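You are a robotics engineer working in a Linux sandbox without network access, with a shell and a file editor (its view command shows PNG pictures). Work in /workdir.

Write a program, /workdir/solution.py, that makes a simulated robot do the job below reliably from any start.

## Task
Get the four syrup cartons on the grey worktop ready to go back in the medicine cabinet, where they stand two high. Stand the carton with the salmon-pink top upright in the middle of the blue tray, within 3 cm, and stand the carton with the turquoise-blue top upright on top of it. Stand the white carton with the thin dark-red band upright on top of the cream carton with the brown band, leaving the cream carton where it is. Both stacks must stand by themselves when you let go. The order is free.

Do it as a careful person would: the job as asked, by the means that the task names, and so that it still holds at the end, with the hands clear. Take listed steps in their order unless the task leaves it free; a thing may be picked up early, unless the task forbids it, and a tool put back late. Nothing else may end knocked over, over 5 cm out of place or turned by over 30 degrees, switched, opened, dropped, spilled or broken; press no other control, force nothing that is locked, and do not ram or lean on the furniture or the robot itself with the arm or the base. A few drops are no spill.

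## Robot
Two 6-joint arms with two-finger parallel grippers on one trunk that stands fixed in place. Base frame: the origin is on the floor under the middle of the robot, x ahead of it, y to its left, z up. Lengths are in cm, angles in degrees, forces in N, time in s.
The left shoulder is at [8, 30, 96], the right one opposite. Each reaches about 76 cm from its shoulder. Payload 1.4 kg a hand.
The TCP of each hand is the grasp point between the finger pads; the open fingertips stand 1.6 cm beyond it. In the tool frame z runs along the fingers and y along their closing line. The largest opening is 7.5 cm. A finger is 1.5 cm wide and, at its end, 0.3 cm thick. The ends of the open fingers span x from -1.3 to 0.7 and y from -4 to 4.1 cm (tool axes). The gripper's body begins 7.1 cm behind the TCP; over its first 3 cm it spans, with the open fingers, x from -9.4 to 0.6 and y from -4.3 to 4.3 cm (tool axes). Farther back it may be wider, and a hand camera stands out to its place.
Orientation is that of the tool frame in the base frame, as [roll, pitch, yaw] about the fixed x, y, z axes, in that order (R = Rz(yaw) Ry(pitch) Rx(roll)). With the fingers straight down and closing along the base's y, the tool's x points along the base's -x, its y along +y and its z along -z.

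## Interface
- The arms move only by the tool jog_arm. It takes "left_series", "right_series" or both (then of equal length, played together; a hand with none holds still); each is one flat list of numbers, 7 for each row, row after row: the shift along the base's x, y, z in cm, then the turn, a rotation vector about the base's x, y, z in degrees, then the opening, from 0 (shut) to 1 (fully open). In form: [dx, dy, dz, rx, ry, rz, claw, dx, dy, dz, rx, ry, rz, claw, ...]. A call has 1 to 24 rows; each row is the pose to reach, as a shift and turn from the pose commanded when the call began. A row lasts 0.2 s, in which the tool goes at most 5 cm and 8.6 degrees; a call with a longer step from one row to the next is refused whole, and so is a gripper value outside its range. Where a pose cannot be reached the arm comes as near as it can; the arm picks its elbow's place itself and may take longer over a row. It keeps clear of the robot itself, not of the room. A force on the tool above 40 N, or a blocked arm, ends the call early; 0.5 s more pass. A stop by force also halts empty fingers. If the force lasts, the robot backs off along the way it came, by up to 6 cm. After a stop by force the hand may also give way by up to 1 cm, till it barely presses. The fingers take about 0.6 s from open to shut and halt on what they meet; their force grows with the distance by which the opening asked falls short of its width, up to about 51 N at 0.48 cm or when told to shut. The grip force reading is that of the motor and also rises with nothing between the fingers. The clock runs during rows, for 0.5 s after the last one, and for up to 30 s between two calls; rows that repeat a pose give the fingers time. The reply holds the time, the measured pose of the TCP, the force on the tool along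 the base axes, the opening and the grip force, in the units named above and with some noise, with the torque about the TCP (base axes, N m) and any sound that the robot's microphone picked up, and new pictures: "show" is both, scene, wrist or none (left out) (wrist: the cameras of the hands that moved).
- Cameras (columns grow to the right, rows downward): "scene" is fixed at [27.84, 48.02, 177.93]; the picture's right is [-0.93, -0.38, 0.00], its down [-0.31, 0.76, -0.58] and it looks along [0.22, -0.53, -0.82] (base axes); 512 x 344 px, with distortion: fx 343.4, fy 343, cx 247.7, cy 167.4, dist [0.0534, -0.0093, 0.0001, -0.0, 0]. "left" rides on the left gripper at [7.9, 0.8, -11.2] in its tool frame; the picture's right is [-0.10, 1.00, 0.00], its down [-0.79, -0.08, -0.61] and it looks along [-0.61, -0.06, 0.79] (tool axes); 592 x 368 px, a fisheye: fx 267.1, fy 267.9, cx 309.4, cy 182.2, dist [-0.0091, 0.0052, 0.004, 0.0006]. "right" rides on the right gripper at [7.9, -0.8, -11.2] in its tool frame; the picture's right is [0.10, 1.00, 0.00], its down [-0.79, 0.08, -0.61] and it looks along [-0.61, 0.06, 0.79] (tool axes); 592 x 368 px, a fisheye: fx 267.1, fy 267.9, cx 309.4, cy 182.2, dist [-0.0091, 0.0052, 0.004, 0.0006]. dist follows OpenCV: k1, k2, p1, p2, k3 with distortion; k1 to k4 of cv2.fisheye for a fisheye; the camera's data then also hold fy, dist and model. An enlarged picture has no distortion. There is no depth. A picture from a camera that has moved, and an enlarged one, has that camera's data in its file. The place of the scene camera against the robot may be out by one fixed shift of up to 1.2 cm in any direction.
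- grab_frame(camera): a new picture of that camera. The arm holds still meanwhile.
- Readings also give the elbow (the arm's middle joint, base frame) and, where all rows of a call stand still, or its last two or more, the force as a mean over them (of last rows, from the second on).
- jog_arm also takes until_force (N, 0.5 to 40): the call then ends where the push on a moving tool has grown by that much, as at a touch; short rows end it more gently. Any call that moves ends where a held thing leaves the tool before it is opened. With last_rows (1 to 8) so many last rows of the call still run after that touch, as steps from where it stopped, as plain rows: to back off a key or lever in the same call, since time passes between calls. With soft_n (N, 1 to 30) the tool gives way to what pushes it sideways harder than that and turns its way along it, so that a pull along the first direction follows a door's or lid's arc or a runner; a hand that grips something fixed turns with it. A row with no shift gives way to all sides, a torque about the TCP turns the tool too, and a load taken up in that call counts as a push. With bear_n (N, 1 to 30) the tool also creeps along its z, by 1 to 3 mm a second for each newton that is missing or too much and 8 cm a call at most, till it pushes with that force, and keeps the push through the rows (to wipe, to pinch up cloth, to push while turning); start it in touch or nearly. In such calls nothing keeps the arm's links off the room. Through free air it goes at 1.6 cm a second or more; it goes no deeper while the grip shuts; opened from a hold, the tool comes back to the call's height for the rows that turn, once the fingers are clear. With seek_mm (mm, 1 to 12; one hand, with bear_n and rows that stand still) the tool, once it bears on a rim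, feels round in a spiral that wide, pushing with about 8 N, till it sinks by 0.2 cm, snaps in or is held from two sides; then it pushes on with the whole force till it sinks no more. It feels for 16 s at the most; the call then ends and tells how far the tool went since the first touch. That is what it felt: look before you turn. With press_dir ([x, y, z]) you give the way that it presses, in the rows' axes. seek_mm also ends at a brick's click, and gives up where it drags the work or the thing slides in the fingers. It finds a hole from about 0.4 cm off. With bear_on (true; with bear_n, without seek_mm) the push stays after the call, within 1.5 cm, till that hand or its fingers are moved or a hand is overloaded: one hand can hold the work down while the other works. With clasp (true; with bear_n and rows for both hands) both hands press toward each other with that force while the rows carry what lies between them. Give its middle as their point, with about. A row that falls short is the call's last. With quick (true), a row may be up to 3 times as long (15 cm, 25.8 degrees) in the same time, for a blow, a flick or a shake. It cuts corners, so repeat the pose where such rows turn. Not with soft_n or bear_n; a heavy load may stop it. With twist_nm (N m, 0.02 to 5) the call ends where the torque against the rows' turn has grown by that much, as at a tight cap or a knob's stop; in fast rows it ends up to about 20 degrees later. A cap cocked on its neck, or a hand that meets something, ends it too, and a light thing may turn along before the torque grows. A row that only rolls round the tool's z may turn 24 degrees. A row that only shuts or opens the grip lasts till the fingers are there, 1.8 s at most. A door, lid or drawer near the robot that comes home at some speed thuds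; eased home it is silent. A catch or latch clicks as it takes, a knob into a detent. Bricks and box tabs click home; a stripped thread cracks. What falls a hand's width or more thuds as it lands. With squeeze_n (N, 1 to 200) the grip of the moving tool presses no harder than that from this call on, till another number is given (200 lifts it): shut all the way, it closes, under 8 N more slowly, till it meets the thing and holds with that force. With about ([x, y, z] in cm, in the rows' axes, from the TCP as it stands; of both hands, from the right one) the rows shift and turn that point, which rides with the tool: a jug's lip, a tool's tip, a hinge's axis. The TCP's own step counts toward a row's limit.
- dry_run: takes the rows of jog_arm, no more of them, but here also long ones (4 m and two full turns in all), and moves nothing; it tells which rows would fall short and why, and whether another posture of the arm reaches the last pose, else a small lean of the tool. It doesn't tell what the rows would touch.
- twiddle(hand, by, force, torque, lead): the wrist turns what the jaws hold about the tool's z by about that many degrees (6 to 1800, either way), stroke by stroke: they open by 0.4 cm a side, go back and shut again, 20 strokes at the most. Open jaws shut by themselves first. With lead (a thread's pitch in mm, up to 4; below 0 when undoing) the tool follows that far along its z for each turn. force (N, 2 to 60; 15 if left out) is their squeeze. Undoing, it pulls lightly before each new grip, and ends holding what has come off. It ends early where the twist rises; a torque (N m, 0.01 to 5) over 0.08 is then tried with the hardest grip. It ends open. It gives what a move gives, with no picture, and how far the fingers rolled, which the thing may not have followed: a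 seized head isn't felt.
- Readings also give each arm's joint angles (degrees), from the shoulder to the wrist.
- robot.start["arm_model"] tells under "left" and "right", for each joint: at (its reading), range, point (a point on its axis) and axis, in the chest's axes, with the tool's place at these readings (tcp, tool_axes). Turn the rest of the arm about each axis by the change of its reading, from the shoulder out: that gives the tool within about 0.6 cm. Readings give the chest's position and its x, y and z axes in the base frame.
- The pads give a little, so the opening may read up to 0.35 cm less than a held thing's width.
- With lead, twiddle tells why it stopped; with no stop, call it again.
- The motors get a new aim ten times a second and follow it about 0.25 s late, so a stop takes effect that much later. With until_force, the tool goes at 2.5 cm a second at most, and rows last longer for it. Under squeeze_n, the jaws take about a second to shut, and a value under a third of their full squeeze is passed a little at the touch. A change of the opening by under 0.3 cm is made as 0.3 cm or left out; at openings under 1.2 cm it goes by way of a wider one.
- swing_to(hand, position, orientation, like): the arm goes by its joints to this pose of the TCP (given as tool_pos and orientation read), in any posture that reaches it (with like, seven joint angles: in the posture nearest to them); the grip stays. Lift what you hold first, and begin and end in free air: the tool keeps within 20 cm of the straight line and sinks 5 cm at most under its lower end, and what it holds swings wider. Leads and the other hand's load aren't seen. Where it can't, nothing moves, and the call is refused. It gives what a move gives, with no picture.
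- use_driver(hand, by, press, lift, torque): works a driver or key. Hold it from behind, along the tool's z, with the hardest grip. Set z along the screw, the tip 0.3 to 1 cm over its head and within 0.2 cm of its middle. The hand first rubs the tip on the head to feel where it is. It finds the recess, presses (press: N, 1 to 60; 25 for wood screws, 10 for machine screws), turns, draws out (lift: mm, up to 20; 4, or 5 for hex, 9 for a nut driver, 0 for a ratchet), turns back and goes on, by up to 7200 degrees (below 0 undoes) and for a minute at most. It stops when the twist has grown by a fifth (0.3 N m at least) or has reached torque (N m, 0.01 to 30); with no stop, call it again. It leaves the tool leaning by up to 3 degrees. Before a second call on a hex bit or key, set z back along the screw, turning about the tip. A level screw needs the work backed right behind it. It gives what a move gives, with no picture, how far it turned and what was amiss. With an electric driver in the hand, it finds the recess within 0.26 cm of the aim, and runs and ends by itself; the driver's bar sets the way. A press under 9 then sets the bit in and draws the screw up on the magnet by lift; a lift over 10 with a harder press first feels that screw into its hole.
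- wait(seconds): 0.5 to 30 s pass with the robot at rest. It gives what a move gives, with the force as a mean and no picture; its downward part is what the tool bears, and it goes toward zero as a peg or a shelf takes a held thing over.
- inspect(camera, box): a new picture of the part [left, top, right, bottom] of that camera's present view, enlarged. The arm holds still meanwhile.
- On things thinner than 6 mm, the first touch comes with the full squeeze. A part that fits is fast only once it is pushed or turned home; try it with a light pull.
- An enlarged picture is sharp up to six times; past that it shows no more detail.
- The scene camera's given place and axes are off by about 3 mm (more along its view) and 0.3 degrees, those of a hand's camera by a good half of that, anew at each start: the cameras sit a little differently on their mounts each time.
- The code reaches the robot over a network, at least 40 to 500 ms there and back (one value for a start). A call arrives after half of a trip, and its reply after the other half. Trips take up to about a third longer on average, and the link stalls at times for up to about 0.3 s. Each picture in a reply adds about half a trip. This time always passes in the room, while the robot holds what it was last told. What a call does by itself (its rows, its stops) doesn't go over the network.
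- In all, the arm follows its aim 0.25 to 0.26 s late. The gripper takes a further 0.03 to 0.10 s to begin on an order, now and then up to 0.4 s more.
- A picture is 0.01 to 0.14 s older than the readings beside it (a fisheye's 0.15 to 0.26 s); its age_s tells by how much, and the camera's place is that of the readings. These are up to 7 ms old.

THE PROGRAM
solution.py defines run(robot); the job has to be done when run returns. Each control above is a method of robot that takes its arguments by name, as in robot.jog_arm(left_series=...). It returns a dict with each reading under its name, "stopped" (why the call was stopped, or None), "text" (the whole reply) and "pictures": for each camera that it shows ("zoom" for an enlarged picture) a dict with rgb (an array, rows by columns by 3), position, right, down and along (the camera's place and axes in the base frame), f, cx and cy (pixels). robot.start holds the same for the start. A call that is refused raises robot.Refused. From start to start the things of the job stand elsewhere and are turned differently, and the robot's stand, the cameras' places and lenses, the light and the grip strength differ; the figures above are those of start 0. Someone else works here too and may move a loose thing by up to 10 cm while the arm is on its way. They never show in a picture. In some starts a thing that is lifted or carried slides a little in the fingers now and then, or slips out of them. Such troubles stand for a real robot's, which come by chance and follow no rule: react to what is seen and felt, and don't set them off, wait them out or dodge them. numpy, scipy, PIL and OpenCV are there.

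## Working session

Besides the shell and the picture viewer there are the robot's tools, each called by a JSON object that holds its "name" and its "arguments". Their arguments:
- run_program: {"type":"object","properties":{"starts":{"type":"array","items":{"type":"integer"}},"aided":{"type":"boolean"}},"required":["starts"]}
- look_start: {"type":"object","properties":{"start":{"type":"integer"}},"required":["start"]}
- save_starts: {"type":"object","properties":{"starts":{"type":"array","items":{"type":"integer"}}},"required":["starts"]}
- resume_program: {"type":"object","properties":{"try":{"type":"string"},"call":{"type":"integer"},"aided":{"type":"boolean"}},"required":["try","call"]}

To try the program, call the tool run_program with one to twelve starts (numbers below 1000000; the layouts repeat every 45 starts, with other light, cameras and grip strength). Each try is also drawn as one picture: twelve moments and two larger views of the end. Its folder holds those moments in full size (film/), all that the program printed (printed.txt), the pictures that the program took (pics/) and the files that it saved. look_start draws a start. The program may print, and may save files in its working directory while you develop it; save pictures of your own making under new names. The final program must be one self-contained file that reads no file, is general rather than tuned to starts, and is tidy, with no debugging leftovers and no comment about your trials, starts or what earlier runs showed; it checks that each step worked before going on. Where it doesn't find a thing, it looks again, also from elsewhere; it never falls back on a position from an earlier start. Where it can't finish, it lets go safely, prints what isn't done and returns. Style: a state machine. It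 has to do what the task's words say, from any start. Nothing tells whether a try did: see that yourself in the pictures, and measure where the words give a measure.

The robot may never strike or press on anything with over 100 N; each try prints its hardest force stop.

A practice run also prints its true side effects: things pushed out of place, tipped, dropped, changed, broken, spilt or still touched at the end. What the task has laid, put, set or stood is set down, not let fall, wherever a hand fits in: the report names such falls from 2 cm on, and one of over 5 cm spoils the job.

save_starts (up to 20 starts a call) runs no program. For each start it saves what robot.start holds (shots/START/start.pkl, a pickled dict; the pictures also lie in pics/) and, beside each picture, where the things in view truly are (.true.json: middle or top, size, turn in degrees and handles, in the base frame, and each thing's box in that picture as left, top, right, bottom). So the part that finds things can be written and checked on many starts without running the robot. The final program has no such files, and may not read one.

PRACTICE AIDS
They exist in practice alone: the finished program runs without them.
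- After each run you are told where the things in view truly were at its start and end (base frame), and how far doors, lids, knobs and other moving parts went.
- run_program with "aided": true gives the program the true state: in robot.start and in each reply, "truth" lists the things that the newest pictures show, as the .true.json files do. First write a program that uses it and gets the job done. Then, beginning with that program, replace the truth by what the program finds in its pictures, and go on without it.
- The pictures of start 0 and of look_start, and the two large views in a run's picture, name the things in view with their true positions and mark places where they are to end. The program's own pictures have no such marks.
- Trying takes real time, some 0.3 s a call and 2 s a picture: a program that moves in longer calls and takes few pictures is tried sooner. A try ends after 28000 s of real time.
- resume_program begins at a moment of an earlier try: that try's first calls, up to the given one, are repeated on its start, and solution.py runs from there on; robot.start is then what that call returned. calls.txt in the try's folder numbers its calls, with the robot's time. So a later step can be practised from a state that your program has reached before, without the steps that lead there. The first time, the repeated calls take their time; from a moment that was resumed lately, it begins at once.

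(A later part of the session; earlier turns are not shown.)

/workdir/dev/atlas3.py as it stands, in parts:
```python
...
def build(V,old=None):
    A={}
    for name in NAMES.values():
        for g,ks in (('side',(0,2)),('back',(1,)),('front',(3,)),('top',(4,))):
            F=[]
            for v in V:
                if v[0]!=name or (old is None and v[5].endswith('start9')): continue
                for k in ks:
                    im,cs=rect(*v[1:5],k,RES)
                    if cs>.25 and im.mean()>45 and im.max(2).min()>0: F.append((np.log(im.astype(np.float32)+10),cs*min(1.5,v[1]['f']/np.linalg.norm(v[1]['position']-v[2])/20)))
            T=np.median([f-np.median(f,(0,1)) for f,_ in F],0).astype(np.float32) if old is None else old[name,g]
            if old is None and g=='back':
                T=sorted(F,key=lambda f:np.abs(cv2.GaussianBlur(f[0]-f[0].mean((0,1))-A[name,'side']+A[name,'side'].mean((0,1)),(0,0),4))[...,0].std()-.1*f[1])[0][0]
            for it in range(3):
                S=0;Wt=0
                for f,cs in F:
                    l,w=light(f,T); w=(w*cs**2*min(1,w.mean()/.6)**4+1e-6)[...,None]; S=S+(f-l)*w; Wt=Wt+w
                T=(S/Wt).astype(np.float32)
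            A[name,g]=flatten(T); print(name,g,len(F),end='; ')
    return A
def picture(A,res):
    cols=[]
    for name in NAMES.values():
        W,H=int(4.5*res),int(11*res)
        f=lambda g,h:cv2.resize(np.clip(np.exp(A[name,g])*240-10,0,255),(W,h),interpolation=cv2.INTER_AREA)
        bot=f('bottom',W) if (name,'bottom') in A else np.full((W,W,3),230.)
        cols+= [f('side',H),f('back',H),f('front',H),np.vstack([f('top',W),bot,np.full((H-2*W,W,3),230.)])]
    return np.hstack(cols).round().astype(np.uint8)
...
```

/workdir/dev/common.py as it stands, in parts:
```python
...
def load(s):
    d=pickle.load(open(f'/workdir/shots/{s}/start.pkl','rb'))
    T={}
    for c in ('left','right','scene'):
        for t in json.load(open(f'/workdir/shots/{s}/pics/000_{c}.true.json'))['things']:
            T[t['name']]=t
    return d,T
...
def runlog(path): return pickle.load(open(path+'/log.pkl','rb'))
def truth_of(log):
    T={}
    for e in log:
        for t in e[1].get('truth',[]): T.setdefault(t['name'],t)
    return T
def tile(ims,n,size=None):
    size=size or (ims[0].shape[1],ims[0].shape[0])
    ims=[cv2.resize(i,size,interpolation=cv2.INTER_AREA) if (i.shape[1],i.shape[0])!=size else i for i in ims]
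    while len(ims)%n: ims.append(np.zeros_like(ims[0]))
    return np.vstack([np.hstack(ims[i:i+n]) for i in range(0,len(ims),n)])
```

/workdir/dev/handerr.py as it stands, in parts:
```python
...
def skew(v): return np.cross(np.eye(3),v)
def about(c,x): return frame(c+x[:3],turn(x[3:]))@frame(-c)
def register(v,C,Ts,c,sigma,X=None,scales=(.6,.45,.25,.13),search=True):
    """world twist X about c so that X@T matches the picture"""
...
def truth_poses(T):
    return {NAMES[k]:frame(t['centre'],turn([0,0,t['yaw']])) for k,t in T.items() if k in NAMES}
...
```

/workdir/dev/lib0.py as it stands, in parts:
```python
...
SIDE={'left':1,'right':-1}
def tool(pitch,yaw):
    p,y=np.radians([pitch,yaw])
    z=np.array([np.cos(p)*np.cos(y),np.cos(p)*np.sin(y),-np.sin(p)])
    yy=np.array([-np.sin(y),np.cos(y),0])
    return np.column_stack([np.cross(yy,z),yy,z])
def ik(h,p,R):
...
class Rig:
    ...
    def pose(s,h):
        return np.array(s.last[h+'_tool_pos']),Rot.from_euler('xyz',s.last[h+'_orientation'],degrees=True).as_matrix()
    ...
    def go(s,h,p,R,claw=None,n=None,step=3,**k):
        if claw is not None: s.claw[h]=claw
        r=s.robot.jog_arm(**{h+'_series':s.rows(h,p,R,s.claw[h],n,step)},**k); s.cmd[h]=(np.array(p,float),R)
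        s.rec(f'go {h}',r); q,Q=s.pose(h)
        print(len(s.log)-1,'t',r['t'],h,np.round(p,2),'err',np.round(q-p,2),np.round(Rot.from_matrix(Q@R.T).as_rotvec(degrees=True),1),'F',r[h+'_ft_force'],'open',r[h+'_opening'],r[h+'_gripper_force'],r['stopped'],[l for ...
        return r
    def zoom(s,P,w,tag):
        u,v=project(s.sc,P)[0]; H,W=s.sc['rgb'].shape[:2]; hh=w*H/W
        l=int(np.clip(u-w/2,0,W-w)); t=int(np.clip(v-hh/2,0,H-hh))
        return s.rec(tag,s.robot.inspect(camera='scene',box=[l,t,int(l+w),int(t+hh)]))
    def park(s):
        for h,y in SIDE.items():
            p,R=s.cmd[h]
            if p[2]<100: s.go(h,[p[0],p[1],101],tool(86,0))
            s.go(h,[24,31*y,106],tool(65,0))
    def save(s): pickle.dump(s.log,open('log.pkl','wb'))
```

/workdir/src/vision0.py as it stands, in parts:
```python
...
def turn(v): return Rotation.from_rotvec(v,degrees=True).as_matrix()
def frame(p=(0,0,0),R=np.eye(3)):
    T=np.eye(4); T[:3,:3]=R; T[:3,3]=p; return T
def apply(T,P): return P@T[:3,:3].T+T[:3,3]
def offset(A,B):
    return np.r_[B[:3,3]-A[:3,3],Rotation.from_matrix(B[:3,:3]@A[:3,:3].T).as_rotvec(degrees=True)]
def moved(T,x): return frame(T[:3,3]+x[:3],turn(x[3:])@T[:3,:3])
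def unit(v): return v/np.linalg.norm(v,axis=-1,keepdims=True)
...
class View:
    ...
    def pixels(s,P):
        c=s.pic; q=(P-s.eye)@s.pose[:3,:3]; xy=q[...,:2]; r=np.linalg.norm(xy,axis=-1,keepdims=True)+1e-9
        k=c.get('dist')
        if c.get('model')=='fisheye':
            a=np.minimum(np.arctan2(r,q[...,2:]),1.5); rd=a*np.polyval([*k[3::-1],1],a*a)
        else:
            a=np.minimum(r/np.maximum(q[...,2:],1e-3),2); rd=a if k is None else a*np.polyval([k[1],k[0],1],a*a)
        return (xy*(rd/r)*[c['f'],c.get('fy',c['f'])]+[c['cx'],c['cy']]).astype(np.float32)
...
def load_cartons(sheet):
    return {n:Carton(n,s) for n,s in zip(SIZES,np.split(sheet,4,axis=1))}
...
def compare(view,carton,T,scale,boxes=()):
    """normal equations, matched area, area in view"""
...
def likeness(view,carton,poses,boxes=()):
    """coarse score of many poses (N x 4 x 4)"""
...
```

```bash
cd /workdir; cat > dev/exp3.py <<'E'
import builtins
_f=open('log.txt','w')
def print(*a,**k): builtins.print(*a,**k,file=_f,flush=True)
def run(robot):
    g=Rig(robot); g.park()
    rng=np.random.default_rng(int(abs(g.sc['position'][0]*100)))
    for n,t in list(g.T.items()):
        if 'carton' in n: g.zoom(t['centre'],90,n)
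    cs=np.array([t['centre'] for n,t in g.T.items() if 'carton' in n])
    for h,y in SIDE.items():
        poses=[]
        while len(poses)<6:
            c=cs[rng.integers(4)]; yaw=rng.uniform(-75,35)*y; pitch=rng.uniform(25,65); d=rng.uniform(3,16)
            R=tool(pitch,yaw); roll=rng.uniform(-70,70)*(len(poses)%2)
            R=R@Rot.from_euler('z',roll,degrees=True).as_matrix()
            p=np.array([c[0]-d*np.cos(np.radians(yaw)),c[1]-d*np.sin(np.radians(yaw)),rng.uniform(107,110)+4*(abs(roll)>20)])
            p0,R0=poses[-1] if poses else g.cmd[h]; rv=Rot.from_matrix(R@R0.T).as_rotvec()
            if p[0]>34 and p[1]*y>-12 and np.linalg.norm(rv)<2 and all(ik(h,p0+(p-p0)*t,Rot.from_rotvec(rv*t).as_matrix()@R0)[0] for t in np.linspace(0,1,12)): poses.append((p,R))
        for p,R in poses: g.zoom(p-R[:,2]*9,190,'bg')
        for p,R in poses:
            g.go(h,p,R,show='wrist'); g.zoom(p-R[:,2]*9,190,'gripper')
        g.go(h,[38,26*y,112],tool(45,0)); g.go(h,[24,31*y,106],tool(65,0))
    g.save()
E
cat dev/lib0.py dev/exp3.py > solution.py
```

```text
(no output)
```

{"name": "run_program", "arguments": {"starts": [21,25,30,35,39,48], "aided": true}}

```text
start 21: the program ran to its end; ended at 65 s after 48 calls; force stops 0; side effects: none; picture: runs/007_start21/film.png
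truly, at the start (base frame, cm): vitamin C syrup carton middle [53.3, -12.3, 92.7], turned 9.0 degrees; blue stock tray top [77.1, -12.6, 87.3], turned 91.0 degrees; multivitamin carton middle [60.7, -30.8, 92.5], turned -54.0 degrees; allergy syrup carton middle [61.2, 18.3, 92.3], turned 161.0 degrees; cough syrup carton middle [52.1, -3.5, 92.3], turned -148.0 degrees; top supply chest drawer middle [69.2, -5.0, 74.4], slid to 0.0 (shut 0.0, open 44.5); blue stock tray middle [77.1, -12.6, 89.5], turned 91.0 degrees
truly, at the end (base frame, cm): vitamin C syrup carton middle [53.3, -12.3, 92.7], turned 9.0 degrees; blue stock tray top [77.1, -12.6, 87.3], turned 91.0 degrees; multivitamin carton middle [60.7, -30.8, 92.5], turned -54.0 degrees; allergy syrup carton middle [61.2, 18.3, 92.3], turned 161.0 degrees; cough syrup carton middle [52.1, -3.5, 92.3], turned -148.0 degrees
truly, parts that move: top supply chest drawer slides from 0 (shut) to 445 (open) mm: 0 at the start, 0 to 0 on the way, 0 at the end

start 25: the program ran to its end; ended at 54 s after 48 calls; force stops 0; side effects: none; picture: runs/007_start25/film.png
truly, at the start (base frame, cm): vitamin C syrup carton middle [43.6, -17.5, 92.7], turned 166.0 degrees; blue stock tray top [77.2, -3.8, 87.3], turned -173.0 degrees; multivitamin carton middle [63.5, -25.6, 92.5], turned 76.0 degrees; allergy syrup carton middle [68.3, 19.5, 92.3], turned -165.0 degrees; cough syrup carton middle [53.3, -10.5, 92.3], turned 35.0 degrees; top supply chest drawer middle [54.2, -5.0, 74.4], slid to 0.0 (shut 0.0, open 44.5); second supply chest drawer middle [54.2, -5.0, 60.9], slid to 0.0 (shut 0.0, open 44.5)
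truly, at the end (base frame, cm): vitamin C syrup carton middle [43.6, -17.5, 92.7], turned 166.0 degrees; blue stock tray top [77.2, -3.8, 87.3], turned -173.0 degrees; multivitamin carton middle [63.5, -25.6, 92.5], turned 76.0 degrees; allergy syrup carton middle [68.3, 19.5, 92.3], turned -165.0 degrees; cough syrup carton middle [53.3, -10.5, 92.3], turned 35.0 degrees
truly, parts that move: top supply chest drawer slides from 0 (shut) to 445 (open) mm: 0 at the start, 0 to 0 on the way, 0 at the end; second supply chest drawer slides from 0 (shut) to 445 (open) mm: 0 at the start, 0 to 0 on the way, 0 at the end

start 30: the program ran to its end; ended at 68 s after 48 calls; force stops 0; side effects: none; picture: runs/007_start30/film.png
truly, at the start (base frame, cm): vitamin C syrup carton middle [50.7, -2.3, 92.7], turned -5.0 degrees; blue stock tray top [79.9, 6.2, 87.3], turned 154.0 degrees; multivitamin carton middle [53.1, -13.9, 92.5], turned 37.0 degrees; allergy syrup carton middle [52.9, 19.7, 92.3], turned 155.0 degrees; cough syrup carton middle [44.7, 12.8, 92.3], turned -33.0 degrees; top supply chest drawer middle [64.2, -5.0, 74.4], slid to 0.0 (shut 0.0, open 44.5); second supply chest drawer middle [64.2, -5.0, 60.9], slid to 0.0 (shut 0.0, open 44.5)
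truly, at the end (base frame, cm): vitamin C syrup carton middle [50.7, -2.3, 92.7], turned -5.0 degrees; blue stock tray top [79.9, 6.2, 87.3], turned 154.0 degrees; multivitamin carton middle [53.1, -13.9, 92.5], turned 37.0 degrees; allergy syrup carton middle [52.9, 19.7, 92.3], turned 155.0 degrees; cough syrup carton middle [44.7, 12.8, 92.3], turned -33.0 degrees
truly, parts that move: top supply chest drawer slides from 0 (shut) to 445 (open) mm: 0 at the start, 0 to 0 on the way, 0 at the end; second supply chest drawer slides from 0 (shut) to 445 (open) mm: 0 at the start, 0 to 0 on the way, 0 at the end

start 35: the program ran to its end; ended at 58 s after 48 calls; force stops 0; side effects: none; picture: runs/007_start35/film.png
truly, at the start (base frame, cm): vitamin C syrup carton middle [55.6, -18.1, 92.7], turned 92.0 degrees; blue stock tray top [77.6, -10.9, 87.3], turned -4.0 degrees; multivitamin carton middle [53.3, -31.3, 92.5], turned 42.0 degrees; allergy syrup carton middle [55.2, 17.9, 92.3], turned -73.0 degrees; cough syrup carton middle [56.2, -11.2, 92.3], turned -160.0 degrees; top supply chest drawer middle [69.2, -5.0, 74.4], slid to 0.0 (shut 0.0, open 44.5); blue stock tray middle [77.6, -10.9, 89.5], turned -4.0 degrees
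truly, at the end (base frame, cm): vitamin C syrup carton middle [55.6, -18.1, 92.7], turned 92.0 degrees; blue stock tray top [77.6, -10.9, 87.3], turned -4.0 degrees; multivitamin carton middle [53.3, -31.3, 92.5], turned 42.0 degrees; allergy syrup carton middle [55.2, 17.9, 92.3], turned -73.0 degrees; cough syrup carton middle [56.2, -11.2, 92.3], turned -160.0 degrees
truly, parts that move: top supply chest drawer slides from 0 (shut) to 445 (open) mm: 0 at the start, 0 to 0 on the way, 0 at the end

start 39: the program ran to its end; ended at 58 s after 48 calls; force stops 0; side effects: none; picture: runs/007_start39/film.png
truly, at the start (base frame, cm): vitamin C syrup carton middle [48.7, -19.8, 92.7], turned -172.0 degrees; blue stock tray top [75.5, -3.6, 87.3], turned 165.0 degrees; multivitamin carton middle [56.9, -27.0, 92.5], turned -17.0 degrees; allergy syrup carton middle [63.0, 17.2, 92.3], turned -174.0 degrees; cough syrup carton middle [44.0, -4.4, 92.3], turned 81.0 degrees; top supply chest drawer middle [64.2, -5.0, 74.4], slid to 0.0 (shut 0.0, open 44.5); blue stock tray middle [75.5, -3.6, 89.5], turned 165.0 degrees; second supply chest drawer middle [64.2, -5.0, 60.9], slid to 0.0 (shut 0.0, open 44.5)
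truly, at the end (base frame, cm): vitamin C syrup carton middle [48.7, -19.8, 92.7], turned -172.0 degrees; blue stock tray top [75.5, -3.6, 87.3], turned 165.0 degrees; multivitamin carton middle [56.9, -27.0, 92.5], turned -17.0 degrees; allergy syrup carton middle [63.0, 17.2, 92.3], turned -174.0 degrees; cough syrup carton middle [44.0, -4.4, 92.3], turned 81.0 degrees
truly, parts that move: top supply chest drawer slides from 0 (shut) to 445 (open) mm: 0 at the start, 0 to 0 on the way, 0 at the end; second supply chest drawer slides from 0 (shut) to 445 (open) mm: 0 at the start, 0 to 0 on the way, 0 at the end

start 48: the program ran to its end; ended at 85 s after 48 calls; force stops 0; side effects: none; picture: runs/007_start48/film.png
truly, at the start (base frame, cm): vitamin C syrup carton middle [38.4, -14.6, 92.7], turned 92.0 degrees; blue stock tray top [66.3, 10.2, 87.3], turned -40.0 degrees; multivitamin carton middle [46.5, -23.8, 92.5], turned 173.0 degrees; allergy syrup carton middle [39.1, 8.1, 92.3], turned -88.0 degrees; cough syrup carton middle [45.7, 4.3, 92.3], turned 1.0 degrees; blue stock tray middle [66.3, 10.2, 89.5], turned -40.0 degrees; top supply chest drawer middle [59.2, -5.0, 74.4], slid to 0.0 (shut 0.0, open 44.5)
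truly, at the end (base frame, cm): vitamin C syrup carton middle [38.4, -14.6, 92.7], turned 92.0 degrees; blue stock tray top [66.3, 10.2, 87.3], turned -40.0 degrees; multivitamin carton middle [46.5, -23.8, 92.5], turned 173.0 degrees; allergy syrup carton middle [39.1, 8.1, 92.3], turned -88.0 degrees; cough syrup carton middle [45.7, 4.3, 92.3], turned 1.0 degrees
truly, parts that move: top supply chest drawer slides from 0 (shut) to 445 (open) mm: 0 at the start, 0 to 0 on the way, 0 at the end
```

```bash
cd /workdir/dev; cat > atlas5.py <<'E'
from handerr import *
import os; os.environ['OMP_NUM_THREADS']='1'
A=pickle.load(open('atlas2.pkl','rb'))
runs=[(p,runlog(p)) for p in sorted(glob.glob('../runs/00[67]_*'))]
state={}
def bundle(C,path,L):
    Ts=truth_poses(truth_of(L)); V={NAMES[t]:View(r['pictures']['zoom']) for t,r,_ in L if t in NAMES}
    eye=V['pink'].eye; names=list(Ts)
    if path not in state:
        v=V['pink']; g=np.array([v.pose[:3,:3]@[a,b,0] for a in np.arange(-2,2.1,.2) for b in np.arange(-2,2.1,.2)])
        s=sum(likeness(V[n],C[n],np.array([frame(d)@Ts[n] for d in g])) for n in names)
        state[path]=np.r_[g[s.argmax()],np.zeros(27)]
    x=state[path]; Lm=np.diag(1/np.r_[[.7]*3,[.2]*3,np.tile([.04,.04,.02,.05,.05,.4],4)]**2)
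    for scale in (.25,.13,.13):
        for it in range(2):
            H=Lm.copy(); g=-Lm@x; X=about(eye,x[:6]); out=[]
            cur={n:X@moved(Ts[n],x[6+6*i:12+6*i]) for i,n in enumerate(names)}
            for i,n in enumerate(names):
                h,gg,good,tot=compare(V[n],C[n],cur[n],scale,[(U,C[m].half) for m,U in cur.items() if m!=n])
                J=np.zeros((6,30)); J[:,:6]=np.eye(6); J[:3,3:6]=-skew(cur[n][:3,3]-eye)*np.pi/180; J[:,6+6*i:12+6*i]=np.eye(6)
                H+=.3*J.T@h@J; g+=.3*J.T@gg
                if good/tot>.4: out.append((n,V[n].pic,cur[n][:3,3],cur[n][:3,:3],C[n].half,path))
            x=x+np.linalg.solve(H,g)
    state[path]=x
    return out
for it in range(4):
    C=load_cartons(picture(A,8)); V2=[]
    for p,L in runs: V2+=bundle(C,p,L)
    A=build(V2,A); print()
    X=np.array(list(state.values())); al=np.array([L[0][1]['pictures']['scene']['along'] for p,L in runs])
    print('along',(X[:,:3]*al).sum(1).mean(),'sd',X[:,:6].std(0),X[:,6:].reshape(-1,6).std(0))
pickle.dump(A,open('atlas5.pkl','wb')); pickle.dump(state,open('scene_err.pkl','wb')); pickle.dump(V2,open('views5.pkl','wb')); save('a',picture(A,20))
E
time OMP_NUM_THREADS=1 python3 atlas5.py
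```

```text
pink side 9; pink back 2; pink front 9; pink top 17; turquoise side 11; turquoise back 9; turquoise front 5; turquoise top 18; white side 12; white back 9; white front 3; white top 18; cream side 12; cream back 4; cream front 9; cream top 18; 
along 0.7632410866151038 sd [0.41 0.56 0.33 0.25 0.11 0.14] [0.02 0.03 0.   0.01 0.   0.11]
pink side 9; pink back 2; pink front 9; pink top 17; turquoise side 11; turquoise back 9; turquoise front 5; turquoise top 18; white side 12; white back 9; white front 3; white top 18; cream side 12; cream back 4; cream front 9; cream top 18; 
along 0.690935166504426 sd [0.4  0.55 0.3  0.22 0.1  0.14] [0.02 0.02 0.   0.01 0.   0.09]
pink side 9; pink back 2; pink front 9; pink top 17; turquoise side 11; turquoise back 9; turquoise front 5; turquoise top 18; white side 12; white back 9; white front 3; white top 18; cream side 12; cream back 4; cream front 9; cream top 18; 
along 0.6414416071849749 sd [0.4  0.54 0.29 0.19 0.09 0.14] [0.02 0.02 0.   0.01 0.   0.09]
pink side 9; pink back 2; pink front 9; pink top 17; turquoise side 11; turquoise back 9; turquoise front 5; turquoise top 18; white side 12; white back 9; white front 3; white top 18; cream side 12; cream back 4; cream front 9; cream top 18; 
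along 0.6040778193579239 sd [0.4  0.53 0.29 0.18 0.09 0.14] [0.02 0.02 0.   0.   0.   0.09]
real	0m51.589s
user	0m50.406s
sys	0m0.898s
```

View /workdir/view/a.png

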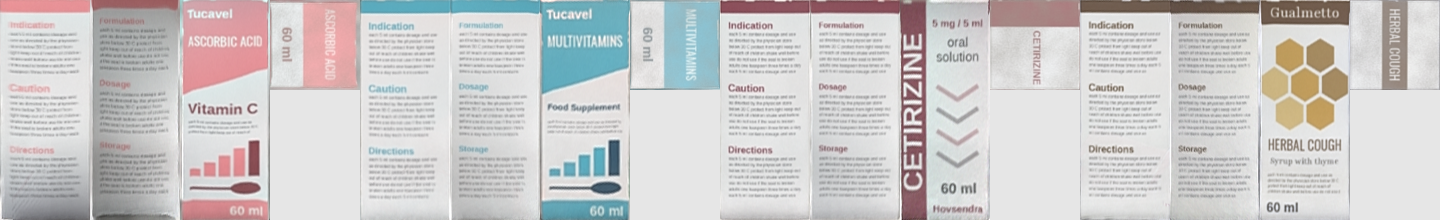

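```bash
cd /workdir/dev; python3 - <<'E'
s=open('atlas5.py').read()
s=s.replace("    A=build(V2,A); print()\n","""    X=np.array(list(state.values())); al=np.array([L[0][1]['pictures']['scene']['along'] for p,L in runs]); b=(X[:,:3]*al).sum(1).mean()
    V2=[(n,c,p-b*unit(p-c['position']),R,h,pa) for n,c,p,R,h,pa in V2]
    A=build(V2,A); print()
""").replace("atlas2.pkl","atlas5.pkl").replace("range(4):\n    C","range(3):\n    C")
open('atlas5.py','w').write(s)
E
OMP_NUM_THREADS=1 python3 atlas5.py | grep along
cat > handerr2.py <<'E'
from handerr import *
C=load_cartons(picture(pickle.load(open('atlas5.pkl','rb')),8)); out=[]
for path in sorted(glob.glob('../runs/00[67]_*')):
    L=runlog(path); Ts=truth_poses(truth_of(L))
    for i,(tag,r,_) in enumerate(L):
        if tag.startswith('go') and r.get('pictures'):
            h=tag[3:]; v=View(r['pictures'][h]); c=np.array(r[h+'_tool_pos'])
            x,H,Q=register(v,C,Ts,c,[2,2,2,6,6,6]); q=sum(b for a,b in Q.values() if a>.5)
            R=Rotation.from_euler('xyz',r[h+'_orientation'],degrees=True).as_matrix()
            Tt=np.linalg.inv(about(c,x))@frame(c,R)
            out.append((path,i,h,np.array(r[h+'_joint angles']),frame(c,R),Tt,H,q,sum(a>.5 for a,b in Q.values())))
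            if '007' in path and path[-2:] in('21','25','30'): print(path[-2:],h[0],np.round(r[h+'_joint angles'])[[0,1,3,4,5,6]],'dp',-x[:3],'drot(tool)',-R.T@x[3:],q,out[-1][-1])
pickle.dump(out,open('hand.pkl','wb'))
E
OMP_NUM_THREADS=1 python3 handerr2.py
```

```text
along 0.5738034604476393 sd [0.39 0.52 0.28 0.16 0.09 0.14] [0.02 0.02 0.   0.   0.   0.09]
along 0.40605566522194186 sd [0.38 0.49 0.26 0.1  0.09 0.14] [0.02 0.01 0.   0.   0.   0.09]
along 0.33242303659597017 sd [0.38 0.48 0.25 0.1  0.09 0.14] [0.02 0.01 0.   0.   0.   0.09]
21 l [14. 21. 58. 66. 94.  6.] dp [-0.06  0.4   0.11] drot(tool) [-1.91 -0.37  4.65] 85 3
21 l [ 53.  26.  55.  52. 107. -38.] dp [ 0.02 -0.08  0.64] drot(tool) [-1.86  2.22  5.57] 33 2
21 l [  2.  33.  41.  77.  71. -31.] dp [0.22 0.27 0.03] drot(tool) [-1.7   0.93  4.71] 70 2
21 l [ 31.  23.  64.  51. 139.  55.] dp [-0.45  0.07  0.24] drot(tool) [-1.19 -1.72  4.84] 11 1
21 l [ 47.  17.  81.  19. 105.   8.] dp [ 0.12  0.27 -0.04] drot(tool) [-2.42  0.45  5.23] 37 2
21 l [  7.  11.  71.  60.  82. -13.] dp [-0.05  0.28  0.07] drot(tool) [-1.88  0.24  4.74] 81 3
21 r [ 38.   6.  81.  63. 117.  38.] dp [ 0.13 -0.11 -0.23] drot(tool) [ 0.85  0.09 -0.81] 109 4
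21 r [ 54.  21.  62.  59. 138.   0.] dp [ 0.11  0.04 -0.37] drot(tool) [ 0.73  0.29 -1.26] 55 2
21 r [ 54.  16.  78.  53. 138.  47.] dp [ 0.04  0.1  -0.33] drot(tool) [ 0.61 -0.3  -1.48] 93 3
21 r [ 41.   6.  82.  48. 113.  27.] dp [-0.02  0.12 -0.39] drot(tool) [ 0.69  0.39 -1.11] 111 4
21 r [-3. 13. 81. 30. 83. -4.] dp [ 0.03  0.32 -0.37] drot(tool) [ 0.63  0.67 -0.01] 25 2
21 r [30.  9. 68. 64. 96. 59.] dp [ 0.06 -0.06 -0.38] drot(tool) [ 0.98 -0.29 -0.62] 79 3
25 l [ 34.  35.  48.  50.  71. -16.] dp [-0.16  0.66 -0.31] drot(tool) [-0.73  0.79 -2.15] 74 3
25 l [-9. 29. 60. 36. 50. 42.] dp [-0.19  0.26 -0.06] drot(tool) [-0.48  0.24 -2.79] 34 1
25 l [  3.  29.  52.  62.  78. -14.] dp [-0.41  0.4  -0.12] drot(tool) [-0.28  0.28 -2.64] 82 3
25 l [ 60.  16.  76.  30. 105. -19.] dp [-0.27  0.67 -0.48] drot(tool) [-0.22  0.67 -1.62] 43 2
25 l [49. -1. 99. 21. 85. -3.] dp [-0.37  0.4  -0.5 ] drot(tool) [-0.57  0.71 -1.54] 70 3
25 l [ 14.  14.  81.  29. 103.  25.] dp [-0.37 -0.07 -0.2 ] drot(tool) [-0.45  0.26 -1.87] 20 1
25 r [20. 12. 72. 65. 87. -5.] dp [-0.06  0.16 -0.11] drot(tool) [-0.19 -0.46 -0.  ] 65 3
25 r [  1.  13.  74.  52.  84. -10.] dp [-0.1   0.08  0.1 ] drot(tool) [-0.95 -0.49 -0.13] 91 4
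25 r [ -1.  -2.  96.  40.  47. -33.] dp [-0.22 -0.05  0.16] drot(tool) [-0.79 -0.78 -0.32] 61 4
25 r [-11. -10. 102.  55.  42. -39.] dp [-0.23 -0.01  0.24] drot(tool) [-0.6  -1.07 -0.37] 54 3
25 r [ 16.  30.  53.  57. 119.  30.] dp [-0.03 -0.09 -0.01] drot(tool) [-1.4   0.63  0.24] 19 1
25 r [ 40.  13.  73.  58. 127.  48.] dp [-0.18  0.25 -0.31] drot(tool) [-0.6   0.16 -0.37] 95 4
30 l [  5.  -7.  98.  46.  78. -12.] dp [-0.85  0.25 -0.02] drot(tool) [0.81 0.17 0.42] 52 2
30 l [ 14.  -8.  96.  47.  70. -17.] dp [-0.75  0.41 -0.12] drot(tool) [0.6  0.2  0.44] 36 2
30 l [  7.  24.  52.  80.  79. -22.] dp [-0.67  0.08  0.33] drot(tool) [ 1.14 -0.14  0.57] 51 2
30 l [ 7. 14. 64. 64. 82. 18.] dp [-0.85  0.08  0.26] drot(tool) [0.23 0.85 0.53] 49 3
30 l [ 15.   2.  82.  60.  71. -23.] dp [-0.66  0.47  0.05] drot(tool) [0.62 0.02 0.37] 42 2
30 l [29. 44. 22. 75. 73. -1.] dp [-0.56  0.45 -0.19] drot(tool) [-0.22  0.68  0.72] 35 2
30 r [ 37.  -5. 110.  12.  71.  -9.] dp [-1.09 -1.24 -1.1 ] drot(tool) [1.   1.72 2.1 ] 0 0
30 r [ 18.  -6.  83.  57.  84. -35.] dp [-0.06 -0.3  -1.64] drot(tool) [-2.2   3.84  1.85] 84 3
30 r [ 48.  11.  84.  40. 127.  32.] dp [ 0.29 -0.86 -0.62] drot(tool) [1.62 3.69 0.33] 0 0
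30 r [ 39.  11.  76.  39. 117.  50.] dp [ 0.43 -0.73 -1.78] drot(tool) [ 2.61  1.93 -0.78] 29 2
30 r [36.  7. 79. 56. 97.  9.] dp [ 0.14 -0.81 -1.4 ] drot(tool) [1.4  4.22 0.66] 107 4
30 r [ 16.  10.  70.  60.  76. -55.] dp [-0.19 -0.35 -1.6 ] drot(tool) [-3.29  3.2   2.46] 51 2
```

```bash
cd /workdir/dev; cat > errfit.py <<'E'
from handerr import *
D=pickle.load(open('hand.pkl','rb'))
def screws(h,q):
    s=1 if h=='left' else -1
    az=-s*q[0]; Rz=turn([0,0,az]); n=Rz[:,1]; rad=Rz[:,0]; o=np.array([6,30*s,96.]); p2=o+2*rad
    d=lambda e:rad*np.cos(np.radians(e))+np.array([0,0,np.sin(np.radians(e))])
    e1=90-q[1]; e2=e1-q[3]+13.76; e3=90-q[1]-q[3]-q[4]
    p3=p2+26.4*d(e1); p4=p3+25.224*d(e2); p5=p4+7.4*d(e3)
    return [o,p2,p3,p4,p5,p5],[np.array([0,0,1.]),n,n,n,np.cross(n,d(e3))]
groups={}
for d in D:
    if d[8]>=2 and d[7]>45: groups.setdefault((d[0],d[2]),[]).append(d)
for model in ('tool','joint','joint+shift','joint+tool'):
  res=[];ps=[]
  for k,G in groups.items():
    if len(G)<4: continue
    Js=[];ys=[]
    for path,i,h,q,Tr,Tt,H,_,_ in G:
        P,A=screws(h,q); A.append(Tr[:3,2]); c=Tr[:3,3]
        Jq=np.array([np.r_[np.cross(a,c-p)*np.pi/180,a] for p,a in zip(P,A)]).T
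        Jt=np.kron(np.eye(2),Tr[:3,:3]); Jb=np.eye(6)[:,:3]
        Js.append({'tool':Jt,'joint':Jq,'joint+shift':np.c_[Jq,Jb],'joint+tool':np.c_[Jq,Jt]}[model]); ys.append(offset(Tr,Tt))
    W=np.diag(1/np.array([.1,.1,.1,.3,.3,.3])); Js=np.array(Js); ys=np.array(ys)
    pr={'tool':[1,1,1,4,4,4],'joint':[1,1,2,3,3,4],'joint+shift':[1,1,2,3,3,4,.3,.3,.3],'joint+tool':[1,1,2,3,3,4,.2,.2,.2,.3,.3,.3]}[model]
    def solve(idx):
        J=np.vstack(W@Js[idx]); y=(ys[idx]@W).ravel(); return np.linalg.solve(J.T@J+np.diag(1/np.square(pr)),J.T@y)
    for j in range(len(G)): res.append(ys[j]-Js[j]@solve([i for i in range(len(G)) if i!=j]))
    ps.append(solve(list(range(len(G)))))
  print(model,'leave-one-out rms',np.sqrt((np.array(res)**2).mean(0)))
  if model=='joint+tool': print(np.array(ps))
E
python3 errfit.py
```

```text
tool leave-one-out rms [0.3  0.35 0.3  0.96 0.65 0.58]
joint leave-one-out rms [0.16 0.27 0.18 0.29 0.38 0.3 ]
joint+shift leave-one-out rms [0.1  0.15 0.13 0.28 0.24 0.27]
joint+tool leave-one-out rms [0.19 0.26 0.16 0.3  0.3  0.26]
[[ 0.11  0.66 -0.24  0.44  0.6  -0.55  0.    0.09 -0.01 -0.01 -0.15 -0.02]
 [-0.26  0.05  0.2  -0.28 -1.07 -0.39  0.06  0.08 -0.18  0.08 -0.29 -0.01]
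 [ 0.88  0.98 -0.52  1.91  1.51 -3.38 -0.16  0.07  0.03  0.21 -0.07 -0.03]
 [-0.95  0.71 -0.24  1.32 -0.99 -0.3   0.08  0.09  0.11 -0.08  0.16 -0.02]
 [ 0.41  0.41  0.49  1.92 -0.52 -1.75 -0.28  0.25  0.47  0.28  0.36 -0.06]
 [ 0.15 -0.28  0.54 -0.59  0.5   0.92  0.03  0.17 -0.26  0.05 -0.35 -0.02]
 [-0.64 -0.97  1.03 -1.8  -0.48 -0.62  0.07 -0.21 -0.11 -0.24  0.05  0.03]
 [-2.23 -0.26  1.94  0.72 -2.19  1.45 -0.35 -0.22 -0.17 -0.58 -0.39  0.05]]
```

```bash
cd /workdir/dev; cat > carve.py <<'E'
from handerr import *
D=pickle.load(open('hand.pkl','rb')); SE=pickle.load(open('scene_err.pkl','rb'))
xs,ys,zs=np.arange(-16,12,.2),np.arange(-10,10.01,.2),np.arange(-28,3,.2)
G=np.stack(np.meshgrid(xs,ys,zs,indexing='ij'),-1).astype(np.float32); ims=[]
res={}
for hand in('left','right'):
  empty=np.zeros(G.shape[:3]); n=0
  for path,i,h,q,Tr,Tt,H,qq,nn in D:
    if '007' not in path or nn<2 or qq<45 or h!=hand: continue
    L=runlog(path); pic=L[i+1][1]['pictures']['zoom']
    bg=[r['pictures']['zoom'] for t,r,_ in L if t=='bg' and r['pictures']['zoom']['cx']==pic['cx'] and r['pictures']['zoom']['cy']==pic['cy']][0]
    a,b=(cv2.GaussianBlur(np.log(p['rgb'].astype(np.float32)+10),(0,0),.7) for p in(pic,bg))
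    d=a-b; d=d-np.median(d); free=(np.abs(d).max(2)<.25)&(b.mean(2)>np.log(105))&(a.mean(2)>np.log(100))
    v=View(pic); X=about(v.eye,SE[path][:6])@Tt
    uv=v.pixels(apply(X,G.reshape(len(xs),-1,3)))
    empty+=cv2.remap(free.astype(np.uint8),uv,None,cv2.INTER_NEAREST).reshape(empty.shape); n+=1
    im=pic['rgb'].copy()
    for p in ([0,3.9,1.6],[0,-3.9,1.6],[7.9,.8*(1 if h=='left' else -1),-11.3]):
        cv2.circle(im,tuple(int(c) for c in v.pixels(apply(X,np.array(p)))),2,(255,0,0),-1)
    ims.append(im)
  occ=empty<=2; print(hand,n); res[hand]=occ
out=[]
for h,occ in res.items():
    row=[]
    for ax,(u,w) in ((1,(xs,zs)),(0,(ys,zs))):
        im=np.uint8(255-np.clip(occ.sum(ax)*4+(occ.any(ax))*70,0,255)); im=cv2.cvtColor(cv2.resize(im,None,fx=4,fy=4,interpolation=0),cv2.COLOR_GRAY2RGB)
        for t in range(-28,14,2):
            r=int((t-u[0])*20+2); c=int((t-w[0])*20+2); col=(255,0,0) if t==0 else (0,160,255)
            cv2.line(im,(0,r),(im.shape[1],r),col,1); cv2.line(im,(c,0),(c,im.shape[0]),col,1)
            cv2.putText(im,str(t),(2,r),0,.4,(255,0,0)); cv2.putText(im,str(t),(c,10),0,.4,(255,0,0))
        row.append(im)
    out.append(np.vstack(row))
save('a',np.hstack(out)); save('b',tile(ims[::3][:12],4,(400,270))); pickle.dump((xs,ys,zs,res),open('hull.pkl','wb'))
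E
python3 carve.py
```

```text
left 23
right 28
```

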